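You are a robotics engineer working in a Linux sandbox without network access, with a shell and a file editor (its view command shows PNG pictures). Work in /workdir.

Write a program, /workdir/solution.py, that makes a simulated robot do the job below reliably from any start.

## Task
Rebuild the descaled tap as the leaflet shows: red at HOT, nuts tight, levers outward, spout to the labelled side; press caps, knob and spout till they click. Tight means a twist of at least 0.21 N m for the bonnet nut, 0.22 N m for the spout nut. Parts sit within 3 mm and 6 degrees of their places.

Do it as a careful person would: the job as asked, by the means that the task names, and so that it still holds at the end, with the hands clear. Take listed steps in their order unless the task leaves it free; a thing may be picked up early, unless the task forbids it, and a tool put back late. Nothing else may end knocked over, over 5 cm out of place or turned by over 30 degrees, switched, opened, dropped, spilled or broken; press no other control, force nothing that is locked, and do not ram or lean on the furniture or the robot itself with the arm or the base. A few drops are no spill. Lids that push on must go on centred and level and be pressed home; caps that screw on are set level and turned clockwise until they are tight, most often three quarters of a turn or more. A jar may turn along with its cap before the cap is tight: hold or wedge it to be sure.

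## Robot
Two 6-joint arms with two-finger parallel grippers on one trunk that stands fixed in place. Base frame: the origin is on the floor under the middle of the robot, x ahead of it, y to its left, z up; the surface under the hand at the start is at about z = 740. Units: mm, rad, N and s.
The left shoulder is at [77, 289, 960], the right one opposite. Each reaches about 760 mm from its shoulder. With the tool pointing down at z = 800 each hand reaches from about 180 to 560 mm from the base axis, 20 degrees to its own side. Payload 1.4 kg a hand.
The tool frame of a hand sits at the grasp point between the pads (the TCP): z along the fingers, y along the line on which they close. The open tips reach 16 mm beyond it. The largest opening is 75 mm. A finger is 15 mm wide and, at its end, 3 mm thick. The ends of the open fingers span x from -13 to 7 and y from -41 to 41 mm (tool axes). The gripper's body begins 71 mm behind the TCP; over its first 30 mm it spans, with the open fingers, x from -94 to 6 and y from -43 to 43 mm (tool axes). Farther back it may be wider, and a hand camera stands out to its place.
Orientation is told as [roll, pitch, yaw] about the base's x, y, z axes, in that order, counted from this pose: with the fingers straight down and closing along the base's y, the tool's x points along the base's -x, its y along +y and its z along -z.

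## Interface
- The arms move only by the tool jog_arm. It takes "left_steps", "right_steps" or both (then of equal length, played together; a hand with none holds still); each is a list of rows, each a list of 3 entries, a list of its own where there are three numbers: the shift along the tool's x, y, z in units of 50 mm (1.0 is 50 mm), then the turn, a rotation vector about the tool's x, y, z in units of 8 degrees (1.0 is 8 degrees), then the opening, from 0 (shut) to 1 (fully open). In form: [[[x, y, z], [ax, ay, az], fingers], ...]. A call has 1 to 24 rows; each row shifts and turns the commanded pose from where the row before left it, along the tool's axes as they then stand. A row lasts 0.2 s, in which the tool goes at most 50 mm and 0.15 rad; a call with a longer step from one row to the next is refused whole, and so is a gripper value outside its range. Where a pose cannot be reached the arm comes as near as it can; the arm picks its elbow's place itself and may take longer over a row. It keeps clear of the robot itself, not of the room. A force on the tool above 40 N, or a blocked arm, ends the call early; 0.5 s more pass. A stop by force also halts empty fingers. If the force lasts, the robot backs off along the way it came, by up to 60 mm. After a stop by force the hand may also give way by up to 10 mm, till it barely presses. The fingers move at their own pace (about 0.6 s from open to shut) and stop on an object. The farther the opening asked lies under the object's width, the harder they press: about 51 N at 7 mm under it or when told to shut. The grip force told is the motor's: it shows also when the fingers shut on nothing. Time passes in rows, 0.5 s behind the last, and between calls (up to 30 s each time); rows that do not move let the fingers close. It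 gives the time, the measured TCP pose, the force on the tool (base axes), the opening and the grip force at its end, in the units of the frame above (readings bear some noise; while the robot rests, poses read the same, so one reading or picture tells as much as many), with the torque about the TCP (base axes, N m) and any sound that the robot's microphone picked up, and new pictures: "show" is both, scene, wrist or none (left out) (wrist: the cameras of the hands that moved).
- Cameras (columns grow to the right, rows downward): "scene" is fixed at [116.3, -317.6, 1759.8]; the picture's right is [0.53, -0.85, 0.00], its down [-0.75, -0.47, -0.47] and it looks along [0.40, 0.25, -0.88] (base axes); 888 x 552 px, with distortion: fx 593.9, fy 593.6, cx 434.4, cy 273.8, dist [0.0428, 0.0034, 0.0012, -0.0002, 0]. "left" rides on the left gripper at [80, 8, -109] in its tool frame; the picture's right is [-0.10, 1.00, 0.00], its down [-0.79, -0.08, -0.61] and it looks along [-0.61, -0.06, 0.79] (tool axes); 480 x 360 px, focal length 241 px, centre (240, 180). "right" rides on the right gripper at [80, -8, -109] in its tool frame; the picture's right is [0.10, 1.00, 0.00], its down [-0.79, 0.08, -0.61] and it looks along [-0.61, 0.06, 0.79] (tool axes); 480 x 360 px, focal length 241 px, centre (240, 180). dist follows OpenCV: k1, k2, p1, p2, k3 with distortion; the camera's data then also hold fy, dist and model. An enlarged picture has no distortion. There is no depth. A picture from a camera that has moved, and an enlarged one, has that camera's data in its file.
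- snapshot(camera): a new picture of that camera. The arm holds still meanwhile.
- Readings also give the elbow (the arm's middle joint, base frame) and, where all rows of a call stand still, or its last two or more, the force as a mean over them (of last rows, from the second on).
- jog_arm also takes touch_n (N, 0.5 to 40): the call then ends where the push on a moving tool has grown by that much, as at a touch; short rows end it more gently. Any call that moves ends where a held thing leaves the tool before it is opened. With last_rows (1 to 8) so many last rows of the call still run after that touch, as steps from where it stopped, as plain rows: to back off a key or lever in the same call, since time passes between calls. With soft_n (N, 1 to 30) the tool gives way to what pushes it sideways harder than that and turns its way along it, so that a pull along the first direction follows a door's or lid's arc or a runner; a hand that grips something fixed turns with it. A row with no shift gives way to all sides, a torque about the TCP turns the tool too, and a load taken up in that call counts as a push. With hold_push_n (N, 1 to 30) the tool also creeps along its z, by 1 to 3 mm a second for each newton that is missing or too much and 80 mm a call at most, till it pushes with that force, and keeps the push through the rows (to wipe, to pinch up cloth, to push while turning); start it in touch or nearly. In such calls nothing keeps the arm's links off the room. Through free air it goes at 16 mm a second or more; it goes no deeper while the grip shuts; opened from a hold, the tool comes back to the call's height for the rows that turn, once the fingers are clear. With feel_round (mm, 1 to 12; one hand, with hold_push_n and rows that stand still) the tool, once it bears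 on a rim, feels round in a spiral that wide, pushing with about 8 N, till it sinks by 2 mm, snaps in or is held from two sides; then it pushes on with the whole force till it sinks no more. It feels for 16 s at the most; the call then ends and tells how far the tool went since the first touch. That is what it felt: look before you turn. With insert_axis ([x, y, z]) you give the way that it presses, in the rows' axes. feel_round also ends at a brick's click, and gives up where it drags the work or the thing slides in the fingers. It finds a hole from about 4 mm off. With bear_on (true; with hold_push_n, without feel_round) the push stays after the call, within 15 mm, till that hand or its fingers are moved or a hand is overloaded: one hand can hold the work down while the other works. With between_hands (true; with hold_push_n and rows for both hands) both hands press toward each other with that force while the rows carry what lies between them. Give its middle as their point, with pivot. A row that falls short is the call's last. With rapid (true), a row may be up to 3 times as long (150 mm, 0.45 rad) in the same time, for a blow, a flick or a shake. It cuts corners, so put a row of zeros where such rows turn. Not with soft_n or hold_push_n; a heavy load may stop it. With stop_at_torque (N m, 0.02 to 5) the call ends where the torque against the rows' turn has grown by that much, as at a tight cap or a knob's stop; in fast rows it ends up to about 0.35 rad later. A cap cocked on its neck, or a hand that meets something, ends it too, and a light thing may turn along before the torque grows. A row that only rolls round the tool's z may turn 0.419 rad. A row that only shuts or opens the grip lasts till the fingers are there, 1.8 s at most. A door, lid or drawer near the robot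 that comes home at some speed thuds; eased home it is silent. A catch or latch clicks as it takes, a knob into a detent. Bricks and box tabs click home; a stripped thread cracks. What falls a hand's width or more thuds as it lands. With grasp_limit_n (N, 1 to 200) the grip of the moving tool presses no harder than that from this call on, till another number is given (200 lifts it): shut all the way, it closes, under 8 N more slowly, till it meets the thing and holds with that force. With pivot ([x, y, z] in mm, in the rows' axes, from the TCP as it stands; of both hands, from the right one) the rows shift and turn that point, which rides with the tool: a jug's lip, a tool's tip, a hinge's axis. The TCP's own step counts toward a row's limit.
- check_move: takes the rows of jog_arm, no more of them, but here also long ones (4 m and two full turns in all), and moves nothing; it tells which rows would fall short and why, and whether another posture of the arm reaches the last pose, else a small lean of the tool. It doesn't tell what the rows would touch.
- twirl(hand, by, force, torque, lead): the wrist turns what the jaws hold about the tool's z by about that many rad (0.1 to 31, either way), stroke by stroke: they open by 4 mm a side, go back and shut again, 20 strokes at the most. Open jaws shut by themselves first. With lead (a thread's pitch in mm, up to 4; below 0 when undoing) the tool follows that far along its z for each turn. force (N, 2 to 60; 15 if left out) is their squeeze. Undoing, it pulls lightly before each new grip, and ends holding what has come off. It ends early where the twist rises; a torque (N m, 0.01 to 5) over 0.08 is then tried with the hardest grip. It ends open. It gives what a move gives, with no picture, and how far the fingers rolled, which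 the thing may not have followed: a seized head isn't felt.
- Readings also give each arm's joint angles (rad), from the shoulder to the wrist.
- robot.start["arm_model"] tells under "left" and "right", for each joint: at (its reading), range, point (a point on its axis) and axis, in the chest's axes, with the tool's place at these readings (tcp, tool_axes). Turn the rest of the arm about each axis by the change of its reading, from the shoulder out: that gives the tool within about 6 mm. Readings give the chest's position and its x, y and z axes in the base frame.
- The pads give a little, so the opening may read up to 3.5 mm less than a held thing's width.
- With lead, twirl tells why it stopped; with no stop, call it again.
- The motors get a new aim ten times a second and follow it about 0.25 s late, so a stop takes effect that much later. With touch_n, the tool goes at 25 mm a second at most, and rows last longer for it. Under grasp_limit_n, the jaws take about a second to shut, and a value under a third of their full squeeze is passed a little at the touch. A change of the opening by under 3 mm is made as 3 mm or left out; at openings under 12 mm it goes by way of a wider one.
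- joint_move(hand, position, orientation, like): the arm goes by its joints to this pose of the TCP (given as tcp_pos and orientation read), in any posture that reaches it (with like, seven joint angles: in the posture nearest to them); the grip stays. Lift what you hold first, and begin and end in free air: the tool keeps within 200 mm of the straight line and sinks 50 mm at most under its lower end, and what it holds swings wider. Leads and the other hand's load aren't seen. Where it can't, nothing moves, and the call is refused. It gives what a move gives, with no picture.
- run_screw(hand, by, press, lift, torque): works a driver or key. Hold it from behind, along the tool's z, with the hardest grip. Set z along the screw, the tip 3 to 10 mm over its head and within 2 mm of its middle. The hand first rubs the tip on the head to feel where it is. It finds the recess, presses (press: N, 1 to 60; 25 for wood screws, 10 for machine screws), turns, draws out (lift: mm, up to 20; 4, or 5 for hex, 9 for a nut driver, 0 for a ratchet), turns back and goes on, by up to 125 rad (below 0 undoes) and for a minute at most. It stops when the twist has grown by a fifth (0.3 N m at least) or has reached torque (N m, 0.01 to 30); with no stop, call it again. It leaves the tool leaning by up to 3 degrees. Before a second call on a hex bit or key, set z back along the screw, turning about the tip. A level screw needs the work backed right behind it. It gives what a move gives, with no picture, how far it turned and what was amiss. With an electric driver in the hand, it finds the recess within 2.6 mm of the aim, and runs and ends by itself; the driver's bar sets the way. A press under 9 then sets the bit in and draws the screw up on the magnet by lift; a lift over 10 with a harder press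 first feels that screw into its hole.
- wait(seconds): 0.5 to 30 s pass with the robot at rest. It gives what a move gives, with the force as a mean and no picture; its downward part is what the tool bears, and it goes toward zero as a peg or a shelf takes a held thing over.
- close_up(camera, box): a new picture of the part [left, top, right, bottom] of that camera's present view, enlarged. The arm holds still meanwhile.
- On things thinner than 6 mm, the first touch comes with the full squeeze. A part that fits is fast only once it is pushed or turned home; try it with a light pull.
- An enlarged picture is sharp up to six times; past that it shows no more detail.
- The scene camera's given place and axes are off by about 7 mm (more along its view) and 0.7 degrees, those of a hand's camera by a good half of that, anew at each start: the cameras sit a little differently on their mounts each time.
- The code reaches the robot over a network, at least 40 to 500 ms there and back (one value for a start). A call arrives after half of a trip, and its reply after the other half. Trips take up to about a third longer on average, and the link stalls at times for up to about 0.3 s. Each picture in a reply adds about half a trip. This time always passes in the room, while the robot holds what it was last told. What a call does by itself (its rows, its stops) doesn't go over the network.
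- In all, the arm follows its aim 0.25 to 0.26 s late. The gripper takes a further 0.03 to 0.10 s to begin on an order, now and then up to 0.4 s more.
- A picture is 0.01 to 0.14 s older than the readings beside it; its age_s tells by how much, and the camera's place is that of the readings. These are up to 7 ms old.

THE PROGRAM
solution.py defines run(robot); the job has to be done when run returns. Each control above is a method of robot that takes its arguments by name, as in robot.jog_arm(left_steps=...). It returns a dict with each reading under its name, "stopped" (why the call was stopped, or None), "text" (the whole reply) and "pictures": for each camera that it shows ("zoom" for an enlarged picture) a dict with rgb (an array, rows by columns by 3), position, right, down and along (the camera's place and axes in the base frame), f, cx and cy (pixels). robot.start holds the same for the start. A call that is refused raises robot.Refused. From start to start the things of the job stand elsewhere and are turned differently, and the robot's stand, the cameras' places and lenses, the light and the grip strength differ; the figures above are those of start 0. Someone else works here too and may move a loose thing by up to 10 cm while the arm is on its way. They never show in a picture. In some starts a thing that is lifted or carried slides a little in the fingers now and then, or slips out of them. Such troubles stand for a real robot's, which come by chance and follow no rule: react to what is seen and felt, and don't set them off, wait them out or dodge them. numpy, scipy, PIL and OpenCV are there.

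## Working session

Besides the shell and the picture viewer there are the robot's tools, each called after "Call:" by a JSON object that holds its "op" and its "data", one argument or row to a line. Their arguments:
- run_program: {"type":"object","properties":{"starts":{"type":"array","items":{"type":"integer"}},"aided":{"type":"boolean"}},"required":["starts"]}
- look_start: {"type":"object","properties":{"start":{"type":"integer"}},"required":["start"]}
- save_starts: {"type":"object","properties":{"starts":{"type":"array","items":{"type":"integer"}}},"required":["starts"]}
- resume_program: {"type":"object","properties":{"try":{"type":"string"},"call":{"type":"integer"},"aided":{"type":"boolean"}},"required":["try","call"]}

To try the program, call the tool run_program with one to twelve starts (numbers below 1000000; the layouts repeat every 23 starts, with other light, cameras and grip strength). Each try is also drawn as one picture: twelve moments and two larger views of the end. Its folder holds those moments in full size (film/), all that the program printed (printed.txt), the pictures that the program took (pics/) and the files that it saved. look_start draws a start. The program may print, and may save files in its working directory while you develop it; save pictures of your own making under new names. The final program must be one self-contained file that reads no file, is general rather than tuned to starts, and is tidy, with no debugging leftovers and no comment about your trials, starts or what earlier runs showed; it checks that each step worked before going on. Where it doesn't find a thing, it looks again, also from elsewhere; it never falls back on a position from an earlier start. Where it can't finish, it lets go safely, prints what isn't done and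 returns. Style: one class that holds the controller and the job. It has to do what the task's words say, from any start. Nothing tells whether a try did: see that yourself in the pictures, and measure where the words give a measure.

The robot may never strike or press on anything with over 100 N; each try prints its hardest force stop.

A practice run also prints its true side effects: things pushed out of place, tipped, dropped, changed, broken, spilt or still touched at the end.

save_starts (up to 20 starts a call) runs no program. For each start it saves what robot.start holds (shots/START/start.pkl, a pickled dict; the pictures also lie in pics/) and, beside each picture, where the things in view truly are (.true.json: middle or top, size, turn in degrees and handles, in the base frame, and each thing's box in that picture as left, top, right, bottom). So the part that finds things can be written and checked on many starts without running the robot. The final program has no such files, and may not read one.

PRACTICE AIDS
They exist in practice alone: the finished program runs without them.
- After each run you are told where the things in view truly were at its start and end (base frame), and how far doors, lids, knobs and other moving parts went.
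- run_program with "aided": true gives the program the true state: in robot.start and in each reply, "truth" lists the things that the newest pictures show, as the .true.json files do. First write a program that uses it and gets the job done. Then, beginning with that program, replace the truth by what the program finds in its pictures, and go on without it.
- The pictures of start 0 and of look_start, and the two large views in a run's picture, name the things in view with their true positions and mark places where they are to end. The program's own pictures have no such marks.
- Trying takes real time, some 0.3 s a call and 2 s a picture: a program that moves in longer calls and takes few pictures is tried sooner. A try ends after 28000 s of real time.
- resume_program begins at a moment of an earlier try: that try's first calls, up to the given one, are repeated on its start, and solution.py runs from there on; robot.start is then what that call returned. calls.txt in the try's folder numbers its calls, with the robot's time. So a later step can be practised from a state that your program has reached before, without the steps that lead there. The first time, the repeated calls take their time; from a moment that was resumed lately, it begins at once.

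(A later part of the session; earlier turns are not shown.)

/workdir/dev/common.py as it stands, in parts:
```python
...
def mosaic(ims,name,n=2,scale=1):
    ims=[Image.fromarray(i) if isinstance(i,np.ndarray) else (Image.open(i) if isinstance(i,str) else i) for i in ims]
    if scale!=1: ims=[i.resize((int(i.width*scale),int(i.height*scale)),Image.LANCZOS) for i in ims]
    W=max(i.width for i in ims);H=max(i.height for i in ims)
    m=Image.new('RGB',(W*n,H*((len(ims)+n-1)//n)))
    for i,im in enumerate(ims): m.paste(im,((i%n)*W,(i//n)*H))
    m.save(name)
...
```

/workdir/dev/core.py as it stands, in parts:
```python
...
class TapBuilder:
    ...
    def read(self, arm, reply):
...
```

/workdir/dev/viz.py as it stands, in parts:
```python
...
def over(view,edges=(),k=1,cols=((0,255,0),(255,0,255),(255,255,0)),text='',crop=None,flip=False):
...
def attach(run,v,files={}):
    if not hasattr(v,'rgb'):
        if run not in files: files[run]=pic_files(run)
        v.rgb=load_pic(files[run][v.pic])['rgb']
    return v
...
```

```bash
cd /workdir && cat > dev/cl.py <<'E'
import pickle,numpy as np,sys
np.set_printoptions(precision=1,suppress=True,linewidth=220)
P=pickle.load(open('/workdir/runs/%s/log.pkl'%sys.argv[1],'rb')); lo,hi=int(sys.argv[2]),int(sys.argv[3]); a=sys.argv[4] if len(sys.argv)>4 else 'right'
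last=None
for e in P['log']:
    r=e['reply']
    if a+'_tcp_pos' not in r: continue
    q=np.array(r[a+'_joint angles'])[[0,1,3,4,5,6]]*1000
    if lo<=e['n']<=hi and (e['name']!='close_up'):
        st=e['args'].get(a+'_steps'); 
        s='rows %d sum %s %s open %.1f'%(len(st),np.sum([x[0] for x in st],0)*50,np.sum([x[1] for x in st],0)*8,st[-1][2]*75) if st else e['name']
        print(e['n'],'t%.1f'%r['t'],np.array(r[a+'_tcp_pos']),'w',r[a+'_width'],r[a+'_grasp_force'],'F',np.array(r[a+'_contact_force']),'dq',(q-last).round() if last is not None else '',s,r.get('stopped') or '')
    last=q
E
python3 dev/cl.py 059_start123 255 282; cat exp/seal.py
```

```text
257 t562.0 [ 519.3 -101.9  844.8] w 15.4 5.5 F [-1.7 -1.2  0.1] dq [ 0.  0.  0.  0. -2.  7.] rows 5 sum [-0.7  0.6 -0.7] [-0.2 -0.1  0.5] open 17.0 
258 t563.7 [ 521.5 -100.5  845.3] w 15.4 5.4 F [-2.4 -0.4 -0.4] dq [ -2.   0.  -1. -10.  -2.   3.] rows 5 sum [-0.3 -0.3 -0.8] [-0.1  0.   0.3] open 17.0 
259 t565.5 [520.8 -99.9 845.4] w 15.4 4.8 F [-2.1 -0.8 -0.3] dq [ 2.  0.  0.  2. -3.  3.] rows 5 sum [-0.4  0.2 -0.9] [-0.1 -0.   0.1] open 17.0 
260 t567.2 [ 519.5 -101.3  845.4] w 15.4 5.2 F [-1.9 -1.   0.1] dq [ -2.   0.   0.   7.   0. -12.] rows 5 sum [-0.2 -0.4 -0.8] [ 0.  -0.  -0.5] open 17.0 
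261 t568.9 [ 519.2 -101.6  845.6] w 15.4 4.9 F [0.7 1.3 0.2] dq [ 0.  0.  0.  3. -4.  4.] rows 5 sum [-0.2  0.2 -0.7] [-0.1  0.   0.1] open 17.0 
264 t571.5 [ 519.4 -102.   845.6] w 15.4 5.1 F [-3.2 -1.4 -0.5] dq [ 0.  0. -2.  0.  4. -4.] rows 5 sum [-0.4 -0.6 -0.8] [ 0.1 -0.  -0.2] open 17.0 
267 t574.5 [ 518.4 -102.2  840.1] w 15.4 5.2 F [-5.3 -2.  -0.7] dq [ 0. 12.  0.  0.  0.  0.] rows 7 sum [ 9.9 -1.1 18.5] [0.3 2.5 0. ] open 17.0 
270 t576.5 [ 519.1 -102.4  840.8] w 15.4 5.4 F [-4.3 -1.2 -1. ] dq [-2.  0. -2.  0.  0.  0.] rows 1 sum [ -6.7   0.7 -13.6] [-0.1 -1.7 -0. ] open 17.0 
271 t578.5 [ 521.3 -101.6  843. ] w 20.0 0.1 F [-2.1 -0.5 -0.1] dq [  0.   0. -10.   0.   0.   0.] rows 4 sum [0. 0. 0.] [0. 0. 0.] open 20.1 
272 t580.1 [ 521.3 -101.4  843.1] w 23.1 0.1 F [-1.1 -0.3 -0.4] dq [2. 0. 0. 0. 0. 0.] rows 4 sum [0. 0. 0.] [0. 0. 0.] open 23.2 
273 t581.6 [ 521.3 -101.5  843.2] w 26.0 0.0 F [ 0.1  0.2 -0.6] dq [-2.  0.  0.  0.  0.  0.] rows 4 sum [0. 0. 0.] [0. 0. 0.] open 26.3 
274 t583.3 [ 521.4 -101.6  843.2] w 40.9 0.1 F [-0.1 -0.3  0.1] dq [0. 0. 0. 0. 0. 0.] rows 4 sum [0. 0. 0.] [0. 0. 0.] open 40.9 
275 t585.6 [ 523.4 -100.6  881.5] w 40.9 0.1 F [-5.7 -2.9 -0.6] dq [   2.    2. -154.  148.    0.    0.] rows 8 sum [ -6.7  -0.2 -30.8] [0.2 1.4 0.1] open 40.9 
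278 t592.1 [ 523.2 -101.1  881.5] w 75.0 0.0 F [-5.3 -1.7 -1.1] dq [-2.  0. -3.  4.  0.  0.] rows 4 sum [0. 0. 0.] [0. 0. 0.] open 75.0 
279 t595.7 [ 446.  -276.8  955.1] w 75.0 0.1 F [3.6 1.  1.8] dq [-401. -591.  682.  -72. -295. -700.] rows 14 sum [ 107.3 -110.1 -136.5] [-10.6  -9.2 -19.3] open 75.0 
280 t599.2 [ 353.4 -334.7  959.7] w 75.0 0.1 F [ 1.2 -0.3  0.8] dq [-267. -400.  471.  -52. -199. -483.] rows 14 sum [ 97.9  25.7 -43.5] [ -2.4  -7.2 -11.5] open 75.0 
def main(spy):
    b=TapBuilder(spy); b.prepare(); k0=int(abs(spy.start['left_tcp_pos'][0])*10)%2
    def truth():
        t=[x for x in spy.last['truth'] if 'seal' in x['name']]
        return '%d/%d'%(t[0]['tilt'],t[0]['centre'][2]-820) if t else '?'
    for trial in range(8):
        if spy.last['t']>1500: break
        v='FG'[(trial+k0)%2]; part=b.choose('seal',None,b.seat('seal',0))
        try: b.fetch(part)
        except Setback as s:
            print('fetch',s); b.recover(part,True); part=b.choose('seal',None,b.seat('seal',0)); b.fetch(part)
        arm,grip,_=part.route
        b.insert(arm,grip); b.ease(arm); seq=[]
        for o in {'F':[20.1,23.2,26.3],'G':[21.4,24.5,27.6]}[v]:
            arm.opening=o; b.send(arm,[arm.aim]*4); seq.append(truth()+'@%.1f'%arm.width)
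        b.set_fingers(arm,41)
        part.solids,part.state,arm.held=SHAPES['seal'],'loose',None
        b.lift(arm,40); seen=b.sight_placed(arm,part,15)
        print('%s:%s'%(v,truth())+('' if seen else '!')); print('  RES',v,seq,lean_of(part.pose)/DEG)
        if not seen: break
        for k in range(4):
            save(b,'u%d'%spy.n)
            try:
                if tipping(part.pose):
                    before=truth(); b.unhook(part); print('U',before,'>',truth())
                else:
                    b.regrasp(part); part.on_post=False; b.lift(part.route[0]); b.check_grip(part.route[0]); b.set_aside(part.route[0]); print('L',truth())
                break
            except Setback as s:
                print('x',str(s)[:14],truth()); b.recover(part,True)
                if not part.on_post: break
        else: break
        part.tried=[]
```

```bash
cd /workdir && cat dev/nv.py; grep -h "^seal:\|^washer:\|^cap:\|^knob:" runs/05[679]_*/trace.txt | sort | uniq -c; for r in runs/05[679]_*; do echo -n "$(basename $r | sed 's/_start/_/') "; awk '/== checkpoint 2 /,/== checkpoint 3 /' $r/trace.txt | grep "placed" | head -1 | cut -c1-62; done; python3 dev/nv.py runs/059_start123 n268:282
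```

```text
from viz import *
import sys
L=pickle.load(open(sys.argv[1]+'/log.pkl','rb')); N=L['out']['notes']
if len(sys.argv)>2 and sys.argv[2][0]=='n':
    lo,hi=map(int,sys.argv[2][1:].split(':')); sys.argv[2]=','.join(str(n['k']) for n in N if lo<=n['n']<=hi and ('r' in sys.argv[3:] or n['tag']!='register'))
if len(sys.argv)==2: print(' '.join('%d:%s/%s/%.2f'%(n['k'],n['tag'][0],n['name'][:4],n['share']) for n in N)); sys.exit()
ks=[]
for a in sys.argv[2].split(','):
    ks+=list(range(int(a.split(':')[0]),int(a.split(':')[1]))) if ':' in a else [int(a)]
for k in ks: attach(sys.argv[1],N[k]['view'])
plain='p' in sys.argv[3:]; sc=[float(x) for x in sys.argv[3:] if x[0] in '01']; sc=sc[0] if sc else .8
ims=[over(N[k]['view'],[] if plain else [N[k]['edges']],k=sc*480/N[k]['view'].rgb.shape[1],flip=N[k]['view'].rgb.shape[1]!=888,text='%d n%d %s %s %.2f'%(N[k]['k'],N[k]['n'],N[k]['tag'],N[k]['name'],N[k]['share'])) for k in ks]
mosaic(ims,'m1.png',max(1,int(1560/(480*sc))))
      2 seal: it cannot be seen in the hand
      1 seal: it does not go home
      1 seal: it is not on its post
      1 seal: the arm stopped: stopped in row 1 (left hand): the held thing left the tool; the commanded pose is now the measured one
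      1 seal: the arm stopped: stopped in row 6 (right hand): the held thing left the tool; the commanded pose is now the measured one
      1 washer: it is not where it was
      2 washer: the arm stopped: stopped in row 5 (left hand): the held thing left the tool; the commanded pose is now the measured one
      1 washer: the fingers missed it
056_69 056_70 056_71 056_72 056_73 056_74 056_75 056_76 056_77 056_78 056_79 056_80 057_100     placed [ 0.19  0.41 12.06  8.94  6.72 23.64] [0.89 0.  ]
057_101     placed [-0.54  0.04 10.42 18.67 17.82  1.67] [0.38 0.52 0.
057_102     placed [ 0.5  -0.38 10.62 -5.9  24.48 22.71] [0.89 0.  ]
057_103     placed [ -0.02   0.03  11.7   -8.55   4.25 -39.59] [0.89 0
057_92     placed [  0.13  -0.02  11.38 -11.75  -0.69  23.69] [0.85 0
057_93     placed [ -0.43   0.09  11.69 -11.23  -5.17  23.88] [0.88 0
057_94     placed [ 0.35 -0.26 12.26 -4.47 -2.99 24.61] [0.86 0.  ]
057_95     placed [ -0.05   0.2   11.15 -14.18  -0.07  22.91] [0.89 0
057_96     placed [-0.08 -0.19 11.8   9.21  3.55 25.78] [0.89 0.  ]
057_97     placed [  1.95   0.85   9.65 -20.47  45.78  -8.62] [0.33 0
057_98     placed [ 0.53  0.04 12.17  7.14  1.47 23.65] [0.88 0.  ]
057_99     placed [ -0.24  -0.26  10.51 -21.8   20.48 139.46] [0.51 0
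059_115     placed [-0.23  0.07  9.64 25.18  3.48 21.5 ] [0.88 0.  ]
059_116     placed [ -0.33  -0.05  11.67 -12.17  -3.95  26.25] [0.89 0
059_117     placed [-0.46 -0.28 10.67 -2.88 24.27 23.18] [0.77 0.  ]
059_118     placed [-0.51  0.14 10.21 15.51 16.94  1.14] [0.68 0.37 0.
059_119     placed [ -0.07   0.23  11.51 -10.27  -3.72  21.53] [0.89 0
059_120     placed [-0.03  0.15 11.01 13.68  7.51 23.95] [0.9 0. ]
059_121     placed [-0.    0.26 11.82  9.79  1.28 21.14] [0.88 0.  ]
059_122     placed [ 0.09  0.42 12.28 -2.18  1.72 24.77] [0.88 0.  ]
059_123     placed [ 0.43 -0.13 14.26 -1.17  0.54 22.21] [0.24 0.48 0.
059_124     placed [ 0.7   0.05 12.03  7.49  1.36 24.05] [0.88 0.  ]
059_125     placed [  0.5   -0.24   9.8  -18.94 -14.72  24.42] [0.89 0
059_126     placed [  0.44  -0.27  12.35   5.3   -2.32 -40.83] [0.86 0
```

View /workdir/m1.png

```text
read_image /workdir/m1.png failed: ret.returncode=1, ret.stderr=b'convert: the picture is 1536x6912 pixels; each side may be at most 4096\n'
```

```bash
cd /workdir && cat > dev/pv.py <<'E'
from viz import *
import sys
L=pickle.load(open(sys.argv[1]+'/log.pkl','rb')); N=L['out']['notes']; lo,hi=int(sys.argv[2]),int(sys.argv[3]); seen={}
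for n in N:
    if lo<=n['n']<=hi: seen.setdefault(n['view'].pic,n)
ims=[over(attach(sys.argv[1],n['view']),[],k=.8,flip=True,text='n%d %s'%(n['n'],n['name'])) for n in seen.values()]
mosaic(ims[:16],'m1.png',4)
E
python3 dev/pv.py runs/059_start123 268 283
```

```text
(no output)
```

View /workdir/m1.png

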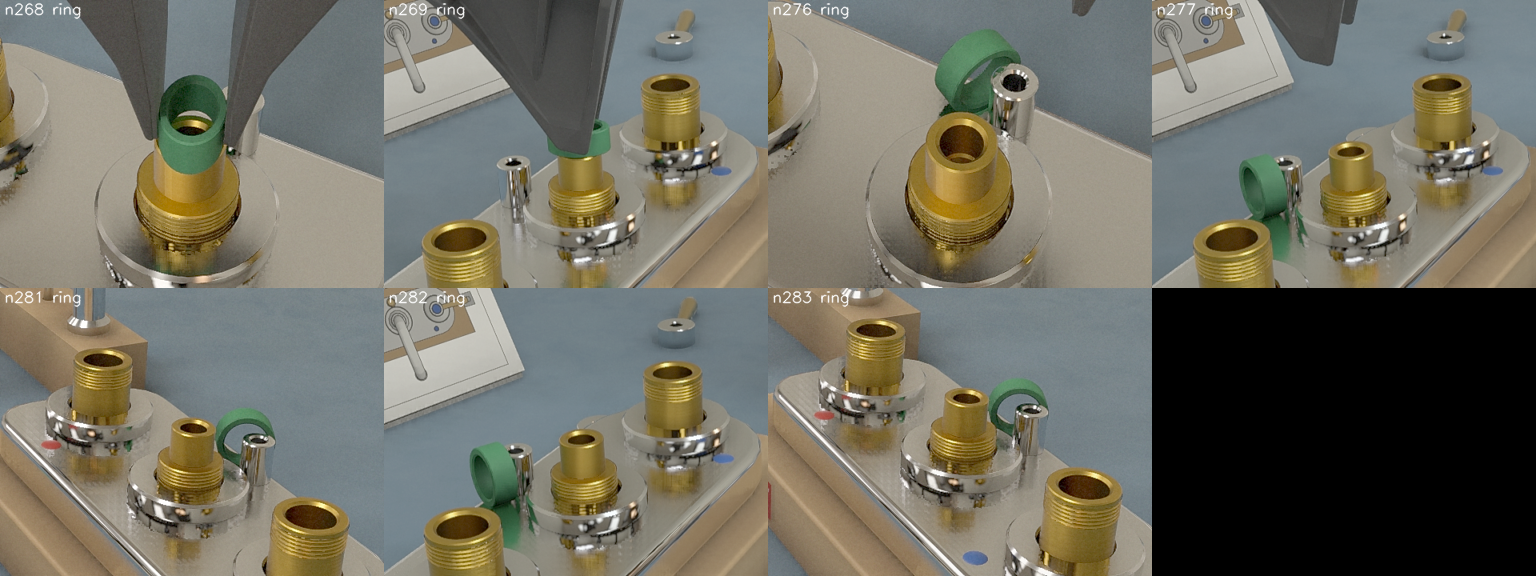

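```bash
cd /workdir && cat > dev/sr.py <<'E'
import pickle,numpy as np,glob,re,sys
np.set_printoptions(precision=1,suppress=True,linewidth=220)
for run in sorted(sum((glob.glob('/workdir/runs/%s*'%x) for x in sys.argv[1:]),[])):
    P=pickle.load(open(run+'/log.pkl','rb')); T=open(run+'/trace.txt').read(); L=[e for e in P['log'] if e['name']=='jog_arm']
    seg=T[T.index('## seal'):]; m=re.findall(r'dip lead (\d+) left (\S+).*\n(?:.*held.*\n)\s+gate 80 at (\S+) \[(.*?)\]\n(?:== checkpoint h(\d+)).*\n\s+placed \[(.*?)\]',seg[:seg.index('## washer')] if '## washer' in seg else seg)
    for lead,left,at,off,n,pl in m:
        i=max(k for k,e in enumerate(L) if e['n']<=int(n)); a='left' if 'left_steps' in L[i]['args'] else 'right'
        E=L[i-7:i]; k=[j for j,e in enumerate(E) if abs(e['args'].get(a+'_steps',[[0,0,0]])[-1][2]*75-20.1)<.1][0]
        p=[np.array(e['reply'][a+'_tcp_pos']) for e in E]; pl=np.array(pl.split(),float); off=np.array(off.split(),float)
        yaw=E[k]['reply'][a+'_orientation'][2]; c,s=np.cos(yaw),np.sin(yaw); R=np.array([[c,s,0],[-s,c,0],[0,0,1]])
        print(run[-3:],a[0],'lead',lead,'left',left,'at',at,'off',(R@off[:3])[:2],'ease',R@(p[k-1]-p[k-2]),'open',R@(p[k]-p[k-1]),R@(p[-1]-p[k]),'w',[(e['reply'][a+'_width'],e['reply'][a+'_grasp_force']) for e in E[k-1:k+2]],'tilt',(R@np.r_[pl[3:5],0])[:2])
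E
python3 dev/sr.py 057 059 | sed 's/np.float64//g'
```

```text
100 r lead 27 left -0.5 at -0.0 off [ 0.3 -0.4] ease [0.4 0.5 0.7] open [0.7 0.1 1.3] [ 0.1 -0.8  0.3] w [(17.4, 3.3), (20.2, 1.0), (23.3, 1.1)] tilt [10.7  3.4]
101 r lead 33 left 0.0 at 0.1 off [ 0.3 -0.4] ease [ 0.4 -0.2  0.9] open [ 0.1 -0.   0.3] [-0.2 -0.9 -0.2] w [(17.7, 3.2), (18.8, 2.9), (22.9, 0.5)] tilt [24.3  8.8]
102 r lead 27 left -0.3 at 0.0 off [ 0.8 -0.2] ease [ 0.2 -0.1  0.8] open [ 0.2 -0.1  0.2] [0.3 0.2 0.3] w [(17.3, 3.0), (20.2, 1.7), (23.8, 3.6)] tilt [ 4.8 24.7]
103 l lead 32 left 1.5 at 1.5 off [0.6 0.3] ease [ 0.  -0.2  0.9] open [0.2 0.2 0.2] [0.2 0.5 0.2] w [(15.7, 4.6), (19.9, 1.3), (23.0, 0.6)] tilt [-9.5 -1.1]
t92 r lead 31 left 0.7 at 0.3 off [0.6 0.2] ease [ 0.3 -0.4  0.6] open [0.1 0.1 0.2] [0.1 0.8 0.3] w [(17.5, 3.0), (20.2, 1.1), (23.3, 0.3)] tilt [-11.2   3.7]
t93 r lead 34 left -0.4 at -0.2 off [-0.5  0.2] ease [ 0.2 -0.7  1. ] open [0.2 0.4 1.3] [-0.2  0.6 -0.1] w [(17.5, 2.6), (19.9, 0.1), (23.4, 0.9)] tilt [-12.4   0.1]
t94 r lead 35 left 1.3 at 0.1 off [-0.4 -0.2] ease [-0.2 -0.3  1.2] open [-0.1  0.4  0. ] [0.4 0.9 0.3] w [(17.5, 2.8), (20.3, 0.9), (23.6, 1.1)] tilt [-5.2 -1.2]
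t95 r lead 38 left 0.2 at -0.2 off [0.3 0.5] ease [ 0.4 -0.1  1.1] open [ 0.1 -0.3  0.1] [-0.2  1.3  0. ] w [(17.6, 3.3), (20.0, 1.2), (23.2, 0.6)] tilt [-13.1   5.4]
t96 r lead 33 left -0.5 at -0.2 off [ 0.3 -0.3] ease [ 0.1 -0.7  1.4] open [ 0.1 -0.2  0.3] [ 0.2 -0.9  0.1] w [(17.4, 3.1), (17.2, 3.7), (23.3, 0.6)] tilt [ 9.8 -1.4]
t97 r lead 31 left -0.9 at -0.3 off [ 0.6 -0.3] ease [ 0.5 -0.1  0.7] open [ 0.2 -0.3  0.1] [0.1 0.3 0.3] w [(17.3, 3.3), (20.5, 1.3), (23.5, 0.0)] tilt [ 1.8 50.1]
t97 r lead 35 left -0.8 at -0.4 off [0.1 0.3] ease [ 0.6 -0.2  0.9] open [-0.1  0.   0. ] [-0.1 -0.  -0.1] w [(15.9, 5.4), (20.2, 1.9), (23.5, 0.8)] tilt [-1.6  1.3]
t98 r lead 27 left 1.0 at 0.6 off [ 0.6 -0.3] ease [ 0.2 -0.4  0.7] open [ 0.1 -0.3  0.3] [-0.1  0.1  0. ] w [(17.5, 4.1), (20.5, 1.5), (23.4, 0.9)] tilt [ 7.2 -1. ]
t99 r lead 42 left -0.7 at -0.2 off [0.4 0.2] ease [0.5 0.1 1.6] open [0.1 0.  0.3] [-0.3  0.9 -0.1] w [(16.4, 5.1), (20.3, 1.3), (23.4, 1.4)] tilt [-10.9  27.8]
115 r lead 39 left 0.7 at 0.0 off [ 0.2 -0.2] ease [0.  0.1 0.9] open [-0.  -0.1  0.2] [ 0.2 -0.9 -0.1] w [(17.2, 3.1), (20.5, 0.9), (23.5, 0.9)] tilt [24.7 -6.2]
116 r lead 35 left 2.0 at 1.0 off [0.5 0.5] ease [-0.1 -0.3  0.7] open [ 0.1 -0.2  0.1] [0.1 1.1 0. ] w [(16.0, 5.6), (20.2, 1.6), (23.4, 0.8)] tilt [-12.6   1.9]
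117 r lead 34 left -1.0 at -0.3 off [ 0.4 -0.6] ease [-0.2 -0.   0.9] open [ 0.2 -0.1  0.2] [0.3 0.1 0.1] w [(17.6, 3.7), (20.2, 0.5), (23.4, 0.4)] tilt [ 5.3 23.9]
118 r lead 27 left -0.5 at -0.1 off [ 0.4 -0. ] ease [0.4 0.1 0.6] open [ 0.1 -0.6  0.2] [-0.1 -0.9  0.1] w [(17.6, 2.7), (17.9, 3.4), (25.0, 10.3)] tilt [20.8  9.6]
119 r lead 41 left -1.1 at -0.1 off [-0.1  0.5] ease [ 0.4 -0.3  1.6] open [0.  0.  0.1] [-0.1  1.   0.1] w [(15.5, 5.5), (20.0, 1.9), (23.3, 1.2)] tilt [-10.9   0.9]
120 r lead 35 left 1.4 at 0.0 off [ 0.5 -0.4] ease [0.3 0.3 0.6] open [0.  0.  0.1] [ 0.1 -0.5  0.2] w [(15.8, 4.8), (20.2, 1.8), (23.4, 0.9)] tilt [15.5  1.3]
121 r lead 34 left -0.8 at -0.1 off [ 0.1 -0.2] ease [ 0.5 -0.1  1. ] open [ 0.1 -0.1  0.2] [ 0.  -0.2  0.1] w [(15.7, 5.2), (19.8, 1.4), (23.0, 0.6)] tilt [ 9.7 -1.8]
122 r lead 31 left 0.8 at 0.3 off [0.2 0.3] ease [ 0.2 -0.3  0.8] open [ 0.1 -0.   0.1] [0.1 0.2 0.1] w [(17.1, 4.0), (19.9, 0.3), (23.4, 0.7)] tilt [-1.3  2.5]
123 r lead 27 left 1.0 at 0.3 off [ 0.4 -0.3] ease [ 0.6 -0.4  0.7] open [2.3 0.1 2.2] [ 0.1 -0.   0.2] w [(15.4, 5.4), (20.0, 0.1), (23.1, 0.1)] tilt [-1.   0.9]
124 r lead 27 left 1.2 at 0.4 off [ 0.  -0.2] ease [0.3 0.1 0.3] open [ 0.1 -0.3  0. ] [-0.3 -0.2  0.2] w [(16.8, 4.3), (20.2, 1.7), (23.2, 0.3)] tilt [ 7.4 -1.9]
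125 r lead 33 left -1.1 at -0.1 off [0.3 0.7] ease [0.1 0.2 1.6] open [ 0.  -0.1  0.3] [-0.2  0.5 -0.2] w [(17.4, 3.5), (20.1, 1.7), (23.3, 0.0)] tilt [-23.6  -4.4]
126 l lead 32 left -0.0 at 0.3 off [0.2 0.2] ease [ 0.4 -1.7  1.5] open [0.1 0.1 0.3] [ 0.  -0.4  0. ] w [(15.9, 5.6), (20.0, 2.1), (23.2, 0.7)] tilt [5.7 1.2]
```

```bash
cd /workdir && cat src/b_solids.py src/n_see.py
```

```text
# --------------------------------------------------------------------------------------------------------------- solids
# A solid tells which of its edges may show from an eye point (as points and tangents), and which points lie inside it.

def segment(start, end, spacing=2.0):
    start, end = np.array(start, float), np.array(end, float)
    count = int(np.clip(norm(end - start) / spacing, 2, 30))
    points = start + (np.arange(count)[:, None] + 0.5) / count * (end - start)
    return np.hstack([points, np.tile(unit(end - start), (count, 1))])


def circle(radius, z):
    count = int(np.clip(3 * radius, 20, 56))
    angles = (np.arange(count) + 0.5) * 2 * np.pi / count
    c, s = np.cos(angles), np.sin(angles)
    return np.column_stack([radius * c, radius * s, np.full(count, z), -s, c, np.zeros(count)])


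def thinned(points):
    return points[np.unique(np.round(points / 4), axis=0, return_index=True)[1]]


def lathe(profile, pose=np.eye(4), sides=0, rims=None, bends=()):
    """A body of revolution.  The (r, z) profile runs up the outside; with sides, its widest part is a prism.  Of its
    corners, the rims always show as edges and the bends only as outline."""
    profile = np.array(profile, float)
    widest, low, high = profile[:, 0].max(), profile[:, 1].min(), profile[:, 1].max()
    section = np.zeros((int(10 * (high - low)) + 5, int(10 * widest) + 5), np.uint8)
    cv2.fillPoly(section, [np.round(10 * (profile - [0, low]) + [0, 2]).astype(np.int32)], 1)
    section = cv2.erode(section, np.ones((3, 3), np.uint8)) > 0
    angles = (np.arange(sides + 1) + 0.5) * 2 * np.pi / max(sides, 1)
    corners = np.column_stack([np.cos(angles), np.sin(angles)]) * widest / np.cos(np.pi / max(sides, 3))
    fixed = [np.zeros((0, 6))]
    for r, z in profile if rims is None else profile[rims]:
        if sides and r == widest:
            fixed += [segment([*a, z], [*b, z]) for a, b in zip(corners, corners[1:])]
        elif r > 0:
            fixed.append(circle(r, z))
    walls = [(a, b) for a, b in zip(profile, profile[1:]) if b[1] - a[1] > 2]

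    def edges(eye):
        found = list(fixed)
        for i in bends:
            ring = circle(*profile[i])
            ray = eye - ring[:, :3]
            outward = (ray[:, :2] * ring[:, :2]).sum(1) / profile[i, 0]
            below, above = (dz * outward - dr * ray[:, 2] for dr, dz in np.diff(profile[i - 1:i + 2], axis=0))
            found.append(ring[below * above < 0])
        for (r0, z0), (r1, z1) in walls:
            if sides and r0 == r1 == widest:
                found += [segment([*a, z0], [*a, z1]) for a in corners[1:]]
                continue
            cosine = (r0 + (r1 - r0) / (z1 - z0) * (eye[2] - z0)) / max(np.hypot(*eye[:2]), 1e-6)
            for sign in (1, -1) if abs(cosine) < 0.95 else ():
                angle = np.arctan2(eye[1], eye[0]) + sign * np.arccos(cosine)
                way = np.array([np.cos(angle), np.sin(angle)])
                found.append(segment([*(r0 * way), z0], [*(r1 * way), z1], 1.5))
        return np.vstack(found)

    def inside(p):
        r = np.hypot(p[..., 0], p[..., 1])
        if sides:
            flat = r * np.cos(wrap(np.arctan2(p[..., 1], p[..., 0]), 2 * np.pi / sides))
            r = np.maximum(flat, np.minimum(r, widest - 1))
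        return section[np.clip(10 * (p[..., 2] - low) + 2.5, 0, len(section) - 1).astype(int),
                       np.minimum(10 * r + 0.5, section.shape[1] - 1).astype(int)]

    reach = 1.16 * widest
    levels = np.vstack([np.linspace(a, b, int(norm(b - a) / 6) + 2) for a, b in zip(profile, profile[1:])])
    skin = np.vstack([circle(r * (reach / widest if sides else 1), z)[::2, :3] for r, z in levels])
    return Record(pose=pose, edges=edges, inside=inside, skin=thinned(skin), low=np.array([-reach, -reach, low]),
                  high=np.array([reach, reach, high]))


def rod(start, end, radius):
    """A cylinder of which only the flanks show."""
    way = np.array(end, float) - start
    rotation = Rotation.align_vectors([way], [UP])[0].as_matrix()
    return lathe([(0, 0), (radius, 0), (radius, norm(way)), (0, norm(way))], frame(start, rotation), rims=[])


def block(low, high, lines=()):
    """A box that hides what is behind it, and shows the given lines."""
    low, high = np.array(low, float), np.array(high, float)
    fixed = np.vstack([np.zeros((0, 6))] + [segment(a, b, 4) for a, b in lines])
    x, y = np.meshgrid(*(np.linspace(a, b, int((b - a) / 9) + 2) for a, b in zip(low[:2], high[:2])))
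    skin = np.column_stack([x.ravel(), y.ravel(), np.full(x.size, high[2])])
    return Record(pose=np.eye(4), edges=lambda eye: fixed, skin=skin, low=low, high=high,
                  inside=lambda p: ((p > low + 0.1) & (p < high - 0.1)).all(-1))


def board(x, y, z, rounding):
    """A board with rounded edges that lies on the table."""
    half, middle = np.array([x, y, z / 2]) - rounding, np.array([0, 0, z / 2])
    solids = []
    for along, first, second in np.eye(3), np.eye(3)[[1, 2, 0]], np.eye(3)[[2, 0, 1]]:
        solids.append(block(middle - half - rounding * along, middle + half + rounding * along))
        for corner in first + second, first - second, second - first, -first - second:
            solids.append(rod(middle + half * (corner - along), middle + half * (corner + along), rounding))
    return solids


def squashed(solid, ratio):
    """A rubber ring that is pinched to a ratio of its width along y."""
    scale = np.array([1, ratio, 1])
    return Record(pose=solid.pose, skin=solid.skin * scale, low=solid.low * scale, high=solid.high * scale,
                  edges=lambda eye: solid.edges(eye / scale) * np.tile(scale, 2),
                  inside=lambda p: solid.inside(p / scale))


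def placed(solids, pose=np.eye(4)):
    """A body, which is a list of solids at a pose."""
    return Record(pose=pose, solids=solids)


def skin(body):
    return np.vstack([apply(body.pose @ solid.pose, solid.skin) for solid in body.solids])


def finger_thickness(z):
    return np.interp(z, [-62, -15, 14], [27, 8, 2.3])


def fingers(width):
    """The gripper at an opening, in the tool's frame."""
    def inside(p):
        x, y, z = p[..., 0], np.abs(p[..., 1]) - width / 2, p[..., 2]
        return (x < 8) & (x > 0.925 * (z - 14) - 7.5) & (z < 15.5) & (y > 0.2) & (y < finger_thickness(z) + 1.5)

    half = max(46, width / 2 + 32)
    return [Record(pose=np.eye(4), inside=inside, low=np.array([-80, low, -64]), high=np.array([8, low + 30, 16]))
            for low in (width / 2, -width / 2 - 30)] + [block([-94, -half, -100], [14, half, -64])]


def gripper_gap(points, narrow, wide):
    """How near points in the tool's frame come to the hand, while its opening goes from narrow to wide."""
    def outside(*excess):
        excess = np.array(excess)
        return (np.linalg.norm(np.maximum(excess, 0), axis=0) + np.minimum(excess.max(0), 0)).min(initial=200)

    x, y, z = points[:, 0], np.abs(points[:, 1]), points[:, 2]
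    return min(outside(np.maximum(x - 7, 0.73 * (0.925 * (z - 16) - 6 - x)), np.maximum(z - 16, -71 - z),
                       np.maximum(narrow / 2 - y, y - wide / 2 - finger_thickness(z))),
               outside(np.maximum(x - 8, -94 - x), y - max(48, wide / 2 + 30), np.maximum(z + 64, -105 - z)),
               outside(np.hypot(x + 44, y) - 52, np.maximum(z + 100, -280 - z)),
               outside(np.maximum(x - 80, -x), y - 20, np.abs(z + 122) - 18),
               outside(np.linalg.norm(points - CAMERA_BODY, axis=1) - CAMERA_RADIUS))


def fingertips(width):
    """The outline of the fingertips as the hand's camera sees it, in the tool's frame."""
    edges = []
    for side in (1, -1):
        for start, end, spacing in (((6, 0, 14.2), (-5, 0, 14.2), 1), ((-7, 0, 13.1), (-26.4, 0, -7.8), 2),
                                    ((7, 2.5, 13.2), (7, 7.8, -13.8), 2), ((7, 0.3, 14.2), (7, 2, 14.2), 0.2)):
            edges.append(segment(*((np.array(p) + [0, width / 2, 0]) * [1, side, 1] for p in (start, end)), spacing))
    return np.vstack(edges)


def hidden(points, eye, bodies):
    """Which points the bodies hide from the eye."""
    result = np.zeros(len(points), bool)
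    for body in bodies:
        for solid in body.solids:
            local = inverse(body.pose @ solid.pose)
            start = apply(local, points)
            ray = apply(local, eye) - start
            ray[np.abs(ray) < 1e-9] = 1e-9
            a, b = (solid.low - start) / ray, (solid.high - start) / ray
            near, far = np.maximum(np.minimum(a, b).max(1), 0), np.minimum(np.maximum(a, b).min(1), 1)
            hit = np.flatnonzero((near < far) & ~result)
            if len(hit):
                steps = near[hit, None] + (far - near)[hit, None] * np.linspace(0.02, 0.98, 32)
                result[hit] = solid.inside(start[hit, None] + ray[hit, None] * steps[..., None]).any(1)
    return result


# ------------------------------------------------------------------------------------------------------------- pictures

def project(view, points):
    local = (points - view.pose[:3, 3]) @ view.pose[:3, :3]
    return local[..., :2] / np.maximum(local[..., 2:], 1) * view.f + view.centre


def in_picture(view, pixels, margin=3):
    return ((pixels > margin) & (pixels < np.array(view.image.shape[1::-1]) - 1 - margin)).all(-1)


def pixels_per_mm(view, point):
    return view.f / max((point - view.pose[:3, 3]) @ view.pose[:3, 2], 1)


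def normals(view, edges):
    along = project(view, edges[:, :3] + 0.1 * edges[:, 3:]) - project(view, edges[:, :3])
    return unit(along[:, ::-1] * [1, -1])


def move_edges(pose, edges):
    return np.hstack([apply(pose, edges[:, :3]), edges[:, 3:] @ pose[:3, :3].T])


def outline(view, bodies, others=(), margin=3):
    """The edges of the bodies that show in a view, when the other bodies stand there too."""
    eye, edges = view.pose[:3, 3], []
    for body in bodies:
        for solid in body.solids:
            pose = body.pose @ solid.pose
            edges.append(move_edges(pose, solid.edges(apply(inverse(pose), eye))))
    edges = np.vstack(edges)
    edges = edges[in_picture(view, project(view, edges[:, :3]), margin)]
    return edges[~hidden(edges[:, :3], eye, [*bodies, *others])]


def edge_maps(view, blur):
    """How much each pixel looks like an edge, for eight directions of its normal."""
    blur = max(1.0, round(2 * blur) / 2)
    if blur not in view.maps:
        gx, gy = (cv2.Sobel(view.image, cv2.CV_32F, *way) / 8 for way in ((1, 0), (0, 1)))
        across = [np.linalg.norm(gx * np.cos(a) + gy * np.sin(a), axis=2) for a in np.arange(8, dtype='f') * np.pi / 8]
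        maps = [np.maximum(across[i] - 1.5 * across[(i + 4) % 8] - view.noise, 0) for i in range(8)]
        maps = np.stack([cv2.GaussianBlur(m / (m + 3), (0, 0), blur) for m in maps]) * np.hypot(1, blur / 1.5)
        maps[:, [0, -1]] = maps[:, :, [0, -1]] = 0
        view.maps[blur] = maps
    return view.maps[blur]


def rate(view, edges, motions, blur):
    """How well the edges match the picture after each of the motions."""
    maps = edge_maps(view, blur)
    normal = normals(view, edges)
    direction = np.round(np.arctan2(normal[:, 1], normal[:, 0]) / np.pi * 8).astype(int) % 8
    moved = edges[:, :3] @ motions[:, :3, :3].transpose(0, 2, 1) + motions[:, None, :3, 3]
    pixels = np.clip(project(view, moved) + 0.5, 0, [maps.shape[2] - 1, maps.shape[1] - 1]).astype(int)
    return maps[direction, pixels[..., 1], pixels[..., 0]].mean(1)


def colour_at(view, points):
    """The logarithm of the colour that most of these points have in a view."""
    pixels = project(view, points)
    pixels = np.round(pixels[in_picture(view, pixels)]).astype(int)
    return np.log(np.median(view.rgb[pixels[:, 1], pixels[:, 0]], axis=0) + 3) if len(pixels) else np.zeros(3)


def warmth(view, points):
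    red, _, blue = colour_at(view, points)
    return red - blue


def tint(view, body, others):
    """The colour of a body against that of what it rests on."""
    points, eye = skin(body), view.pose[:3, 3]
    low, high = points.min(0), points.max(0)
    around = circle((high - low)[:2].max() * 0.58 + 7, low[2])[:, :3] + (low + high) / 2 * [1, 1, 0]
    return colour_at(view, points[~hidden(points, eye, [body, *others])]) - colour_at(view, around)


def nearest_edges(view, pixels, normal, reach):
    """Looks along each normal for a strong edge close by.  Returns the offsets and strengths."""
    offsets = np.arange(-reach - 1, reach + 1.01, 0.5)
    profile = 0
    for aside in (-1.5, 0, 1.5):
        at = pixels[:, None] + normal[:, None] * offsets[:, None] + aside * normal[:, None, ::-1] * [1, -1]
        columns, rows = at[..., 0].astype('f'), at[..., 1].astype('f')
        profile = profile + cv2.remap(view.image, columns, rows, cv2.INTER_CUBIC, borderMode=cv2.BORDER_REPLICATE)
    slope = np.linalg.norm(profile[:, 2:] - profile[:, :-2], axis=2) / 3
    before, middle, after, offsets = slope[:, :-2], slope[:, 1:-1], slope[:, 2:], offsets[2:-2]
    merit = (middle >= before) & (middle > after) & (middle > 0.6 + 1.7 * view.noise)
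    merit = merit * np.sqrt(middle) * np.exp(-0.5 * (offsets / (0.6 * reach)) ** 2)
    best = np.arange(len(pixels)), merit.argmax(1)
    a, b, c = before[best], middle[best], after[best]
    return offsets[best[1]] + 0.25 * (a - c) / np.minimum(a - 2 * b + c, -1e-6), b * (merit[best] > 0)


def align(sights, pivot, spread, reaches, start=np.eye(4)):
    """Finds the rigid motion that lays edges onto their pictures.  sights are (view, edges); spread is how far each of
    the six numbers of the motion may be expected to go.  Returns the motion, its information and the matched share."""
    prior, moved, share = np.diag(1 / np.square(spread)), start, 0.0
    information = prior
    sights = [(view, edges) for view, edges in sights if len(edges)]
    for reach in reaches if sights else ():
        matches = []
        for view, edges in sights:
            now = move_edges(moved, edges)
            pixels, normal = project(view, now[:, :3]), normals(view, now)
            offset, strength = nearest_edges(view, pixels, normal, reach * view.grain)
            matches.append((view, edges[:, :3], normal, pixels + normal * offset[:, None], strength / (strength + 3)))
        for _ in range(4):
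            step = difference(frame(pivot), moved @ frame(pivot))
            information, pull, hits = prior.copy(), -prior @ step, []
            for view, points, normal, seen, trust in matches:
                points = apply(moved, points)
                pixels, depth = project(view, points), (points - view.pose[:3, 3]) @ view.pose[:3, 2]
                error = ((seen - pixels) * normal).sum(1) / view.grain
                slope = np.column_stack([normal * view.f, -((pixels - view.centre) * normal).sum(1)])
                slope = slope @ view.pose[:3, :3].T / (depth[:, None] * view.grain)
                jacobian = np.hstack([slope, np.cross(points - apply(moved, pivot), slope)])
                weight = trust / (1 + (3.5 * error / reach) ** 2) / (0.5 * reach) ** 2
                information += jacobian.T @ (jacobian * weight[:, None])
                pull += jacobian.T @ (weight * error)
                hits.append((np.abs(error) < 0.8) & (trust > 0))
            moved = motion(np.linalg.solve(information, pull), apply(moved, pivot)) @ moved
            share = sum(map(np.sum, hits)) / max(sum(map(len, hits)), 30)
    return moved, information, share


def search(views, body, grid, turns, blur, others=()):
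    """Tries a body at each of the turns and shifts.  Returns the mean score of the best pose, and that pose.  Poses are
    ranked by what their edges score beyond chance, so that hiding edges neither helps nor hurts."""
    best = -np.inf, -1.0, body.pose
    for vector in turns:
        trial = placed(body.solids, frame(body.pose[:3, 3], turn(vector) @ body.pose[:3, :3]))
        sights = [(view, outline(view, [trial], others, -60)[::2]) for view in views]
        count = sum(len(edges) for _, edges in sights)
        total = sum(rate(view, edges, grid, blur) * len(edges) for view, edges in sights if len(edges))
        if count and total.max() - 0.25 * count > best[0]:
            best = total.max() - 0.25 * count, total.max() / count, grid[total.argmax()] @ trial.pose
    return best[1:]


def refine(views, body, pivot, spread, others=()):
    """Fits a body's pose to the views.  Returns the share of its edges that then show where they should."""
    for reaches in (4, 3), (2.5, 2, 1.5):
        sights = [(view, outline(view, [body], others)) for view in views]
        moved, _, share = align(sights, apply(body.pose, pivot), spread, reaches)
        body.pose = moved @ body.pose
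    return share


def level_grid(reach, step):
    return shifts(both_ways(AHEAD, reach, step), both_ways(LEFT, reach, step))


    # ---------------------------------------------------------------------------------------------------------- seeing

    @staticmethod
    def make_view(picture, pose):
        rgb = picture['rgb']
        if 'dist' in picture:
            given, plain = (np.array([[picture['f'], 0, picture['cx'] - 0.5], [0, fy, picture['cy'] - 0.5], [0, 0, 1]])
                            for fy in (picture.get('fy', picture['f']), picture['f']))
            rgb = cv2.undistort(rgb, given, np.array(picture['dist'], float), None, plain)
        image = cv2.GaussianBlur(rgb.astype('f'), (0, 0), 0.8)
        image = (130 * ((image + 8) / (np.median(image) + 8)) ** 0.7).astype('f')
        noise = float(np.percentile(np.linalg.norm(cv2.Sobel(image, cv2.CV_32F, 1, 0) / 8, axis=2), 45))
        return Record(rgb=rgb, image=image, noise=noise, pose=pose, f=picture['f'], maps={}, grain=1.0,
                      centre=np.array([picture['cx'], picture['cy']]) - 0.5)

    def camera(self, arm):
        return self.scene_camera if arm is None else self.tool(arm) @ arm.mount

    def look(self, arm=None, at=None, span=0.0):
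        """A picture from a hand's camera, or the scene's: all of it, or span mm round a point."""
        name = arm.name if arm else 'scene'
        if at is None:
            return self.make_view(self.call('snapshot', camera=name)['pictures'][name], self.camera(arm))
        lens = self.robot.start['pictures'][name]
        size = np.array(lens['rgb'].shape[1::-1])
        whole = Record(pose=self.camera(arm), f=lens['f'], centre=np.array([lens['cx'], lens['cy']]))
        half = size * np.clip(span * pixels_per_mm(whole, at) / size[1], 1 / 6, 1) / 2
        middle = np.clip(project(whole, at), half, size - half)
        box = np.round(np.r_[middle - half, middle + half]).astype(int).tolist()
        view = self.make_view(self.call('close_up', camera=name, box=box)['pictures']['zoom'], whole.pose)
        view.grain = np.sqrt(view.f / lens['f'])
        return view

    def grippers(self):
        return [placed(fingers(arm.width), self.tool(arm)) for arm in self.arms]

    def landmarks(self):
        """The tap with all that is fast on it so far, and the things that may hide it."""
        fast = [part for part in self.parts if part.state == 'fitted' and part.name not in ('rod', 'knob', 'spout')]
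        others = [body for body in self.bodies()[1:] + [arm.held for arm in self.arms if arm.held]
                  if not any(body is part for part in fast)]
        return [self.tap] + fast, others + self.grippers()

    def locate_camera(self, view, rough):
        """Corrects a view's pose by the tap in its picture.  Returns the information gained, or None."""
        pivot, before, (fixed, others) = apply(view.pose, [0, 0, 150]), view.pose, self.landmarks()
        edges = outline(view, fixed, others)
        if len(edges) < 60:
            return None
        spread, starts, best = np.array([3, 3, 3, 0.015, 0.015, 0.015]) * (6 if rough else 2), [], (0.5, before, None)
        steps = both_ways(1, 12 * DEG if rough else 3 * DEG, 0.6 * DEG).ravel()
        turns = np.stack(np.meshgrid(steps, steps, steps[len(steps) // 4:-len(steps) // 4:3]), -1).reshape(-1, 3)
        motions = np.tile(np.eye(4), (len(turns), 1, 1))
        motions[:, :3, :3] = Rotation.from_rotvec(turns @ before[:3, :3].T).as_matrix()
        for depth in (0, -15, 15, -30, 30) if rough else (0,):
            motions[:, :3, 3] = before[:3, 3] - motions[:, :3, :3] @ (before[:3, 3] + depth * before[:3, 2])
            starts.append(motions[rate(view, edges[::3], motions, 2.5).argmax()].copy())
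        for moved in starts:
            view.pose = before
            view.pose = inverse(align([(view, edges)], pivot, spread, (8, 6, 4), moved)[0]) @ before
            moved, information, share = align([(view, outline(view, fixed, others))], pivot, spread, (3, 2, 1.5))
            if share > best[0]:
                best = share, inverse(moved) @ view.pose, information
        view.pose = best[1]
        print('    tap seen %.2f' % best[0], difference(before @ frame([0, 0, 150]), view.pose @ frame([0, 0, 150]))[:3])  # DEV
        return best[2]

    @staticmethod
    def locate_fingers(arm, views):
        """Corrects the mount of a hand's camera by where its fingertips show.  Returns whether they did."""
        sights = [(Record(**{**vars(view), 'pose': arm.given_mount}), fingertips(arm.width)) for view in views]
        motions = shifts(*(both_ways(axis, 10, 1.0) for axis in np.eye(3)))
        moved = motions[sum(rate(view, edges, motions, 1.5) for view, edges in sights).argmax()]
        moved, _, share = align(sights, np.array([0, 0, 10.0]), [4, 4, 4, 0.003, 0.003, 0.003], (3, 2, 1.5), moved)
        if share > 0.55:
            arm.given_mount = inverse(moved) @ arm.given_mount
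            arm.mount = arm.given_mount.copy()
        return share > 0.55

    def calibrate(self, arm, view, information):
        """Adds a sighting of the tap, and refits the arm's base, joint zeros and camera to all of them."""
        root = np.linalg.cholesky(np.linalg.inv(np.linalg.inv(information) + np.diag(np.square(MODEL_ERROR)))).T
        arm.sightings = arm.sightings[:8] + arm.sightings[8:][-15:] + [(arm.q, view.pose, root)]
        ahead = frame([0, 0, 150])

        def adopt(x):
            arm.zero, arm.base = x[:6], motion(x[6:12], arm.points[0])
            arm.mount = motion(x[12:], np.zeros(3)) @ arm.given_mount

        def misfit(scaled):
            adopt(scaled * CALIBRATION_SPREAD)
            return np.concatenate([scaled] + [root @ difference(self.tool(arm, q) @ arm.mount @ ahead, seen @ ahead)
                                              for q, seen, root in arm.sightings])

        arm.fit = least_squares(misfit, arm.fit, loss='soft_l1', f_scale=2.0, max_nfev=8).x
        adopt(arm.fit * CALIBRATION_SPREAD)
```

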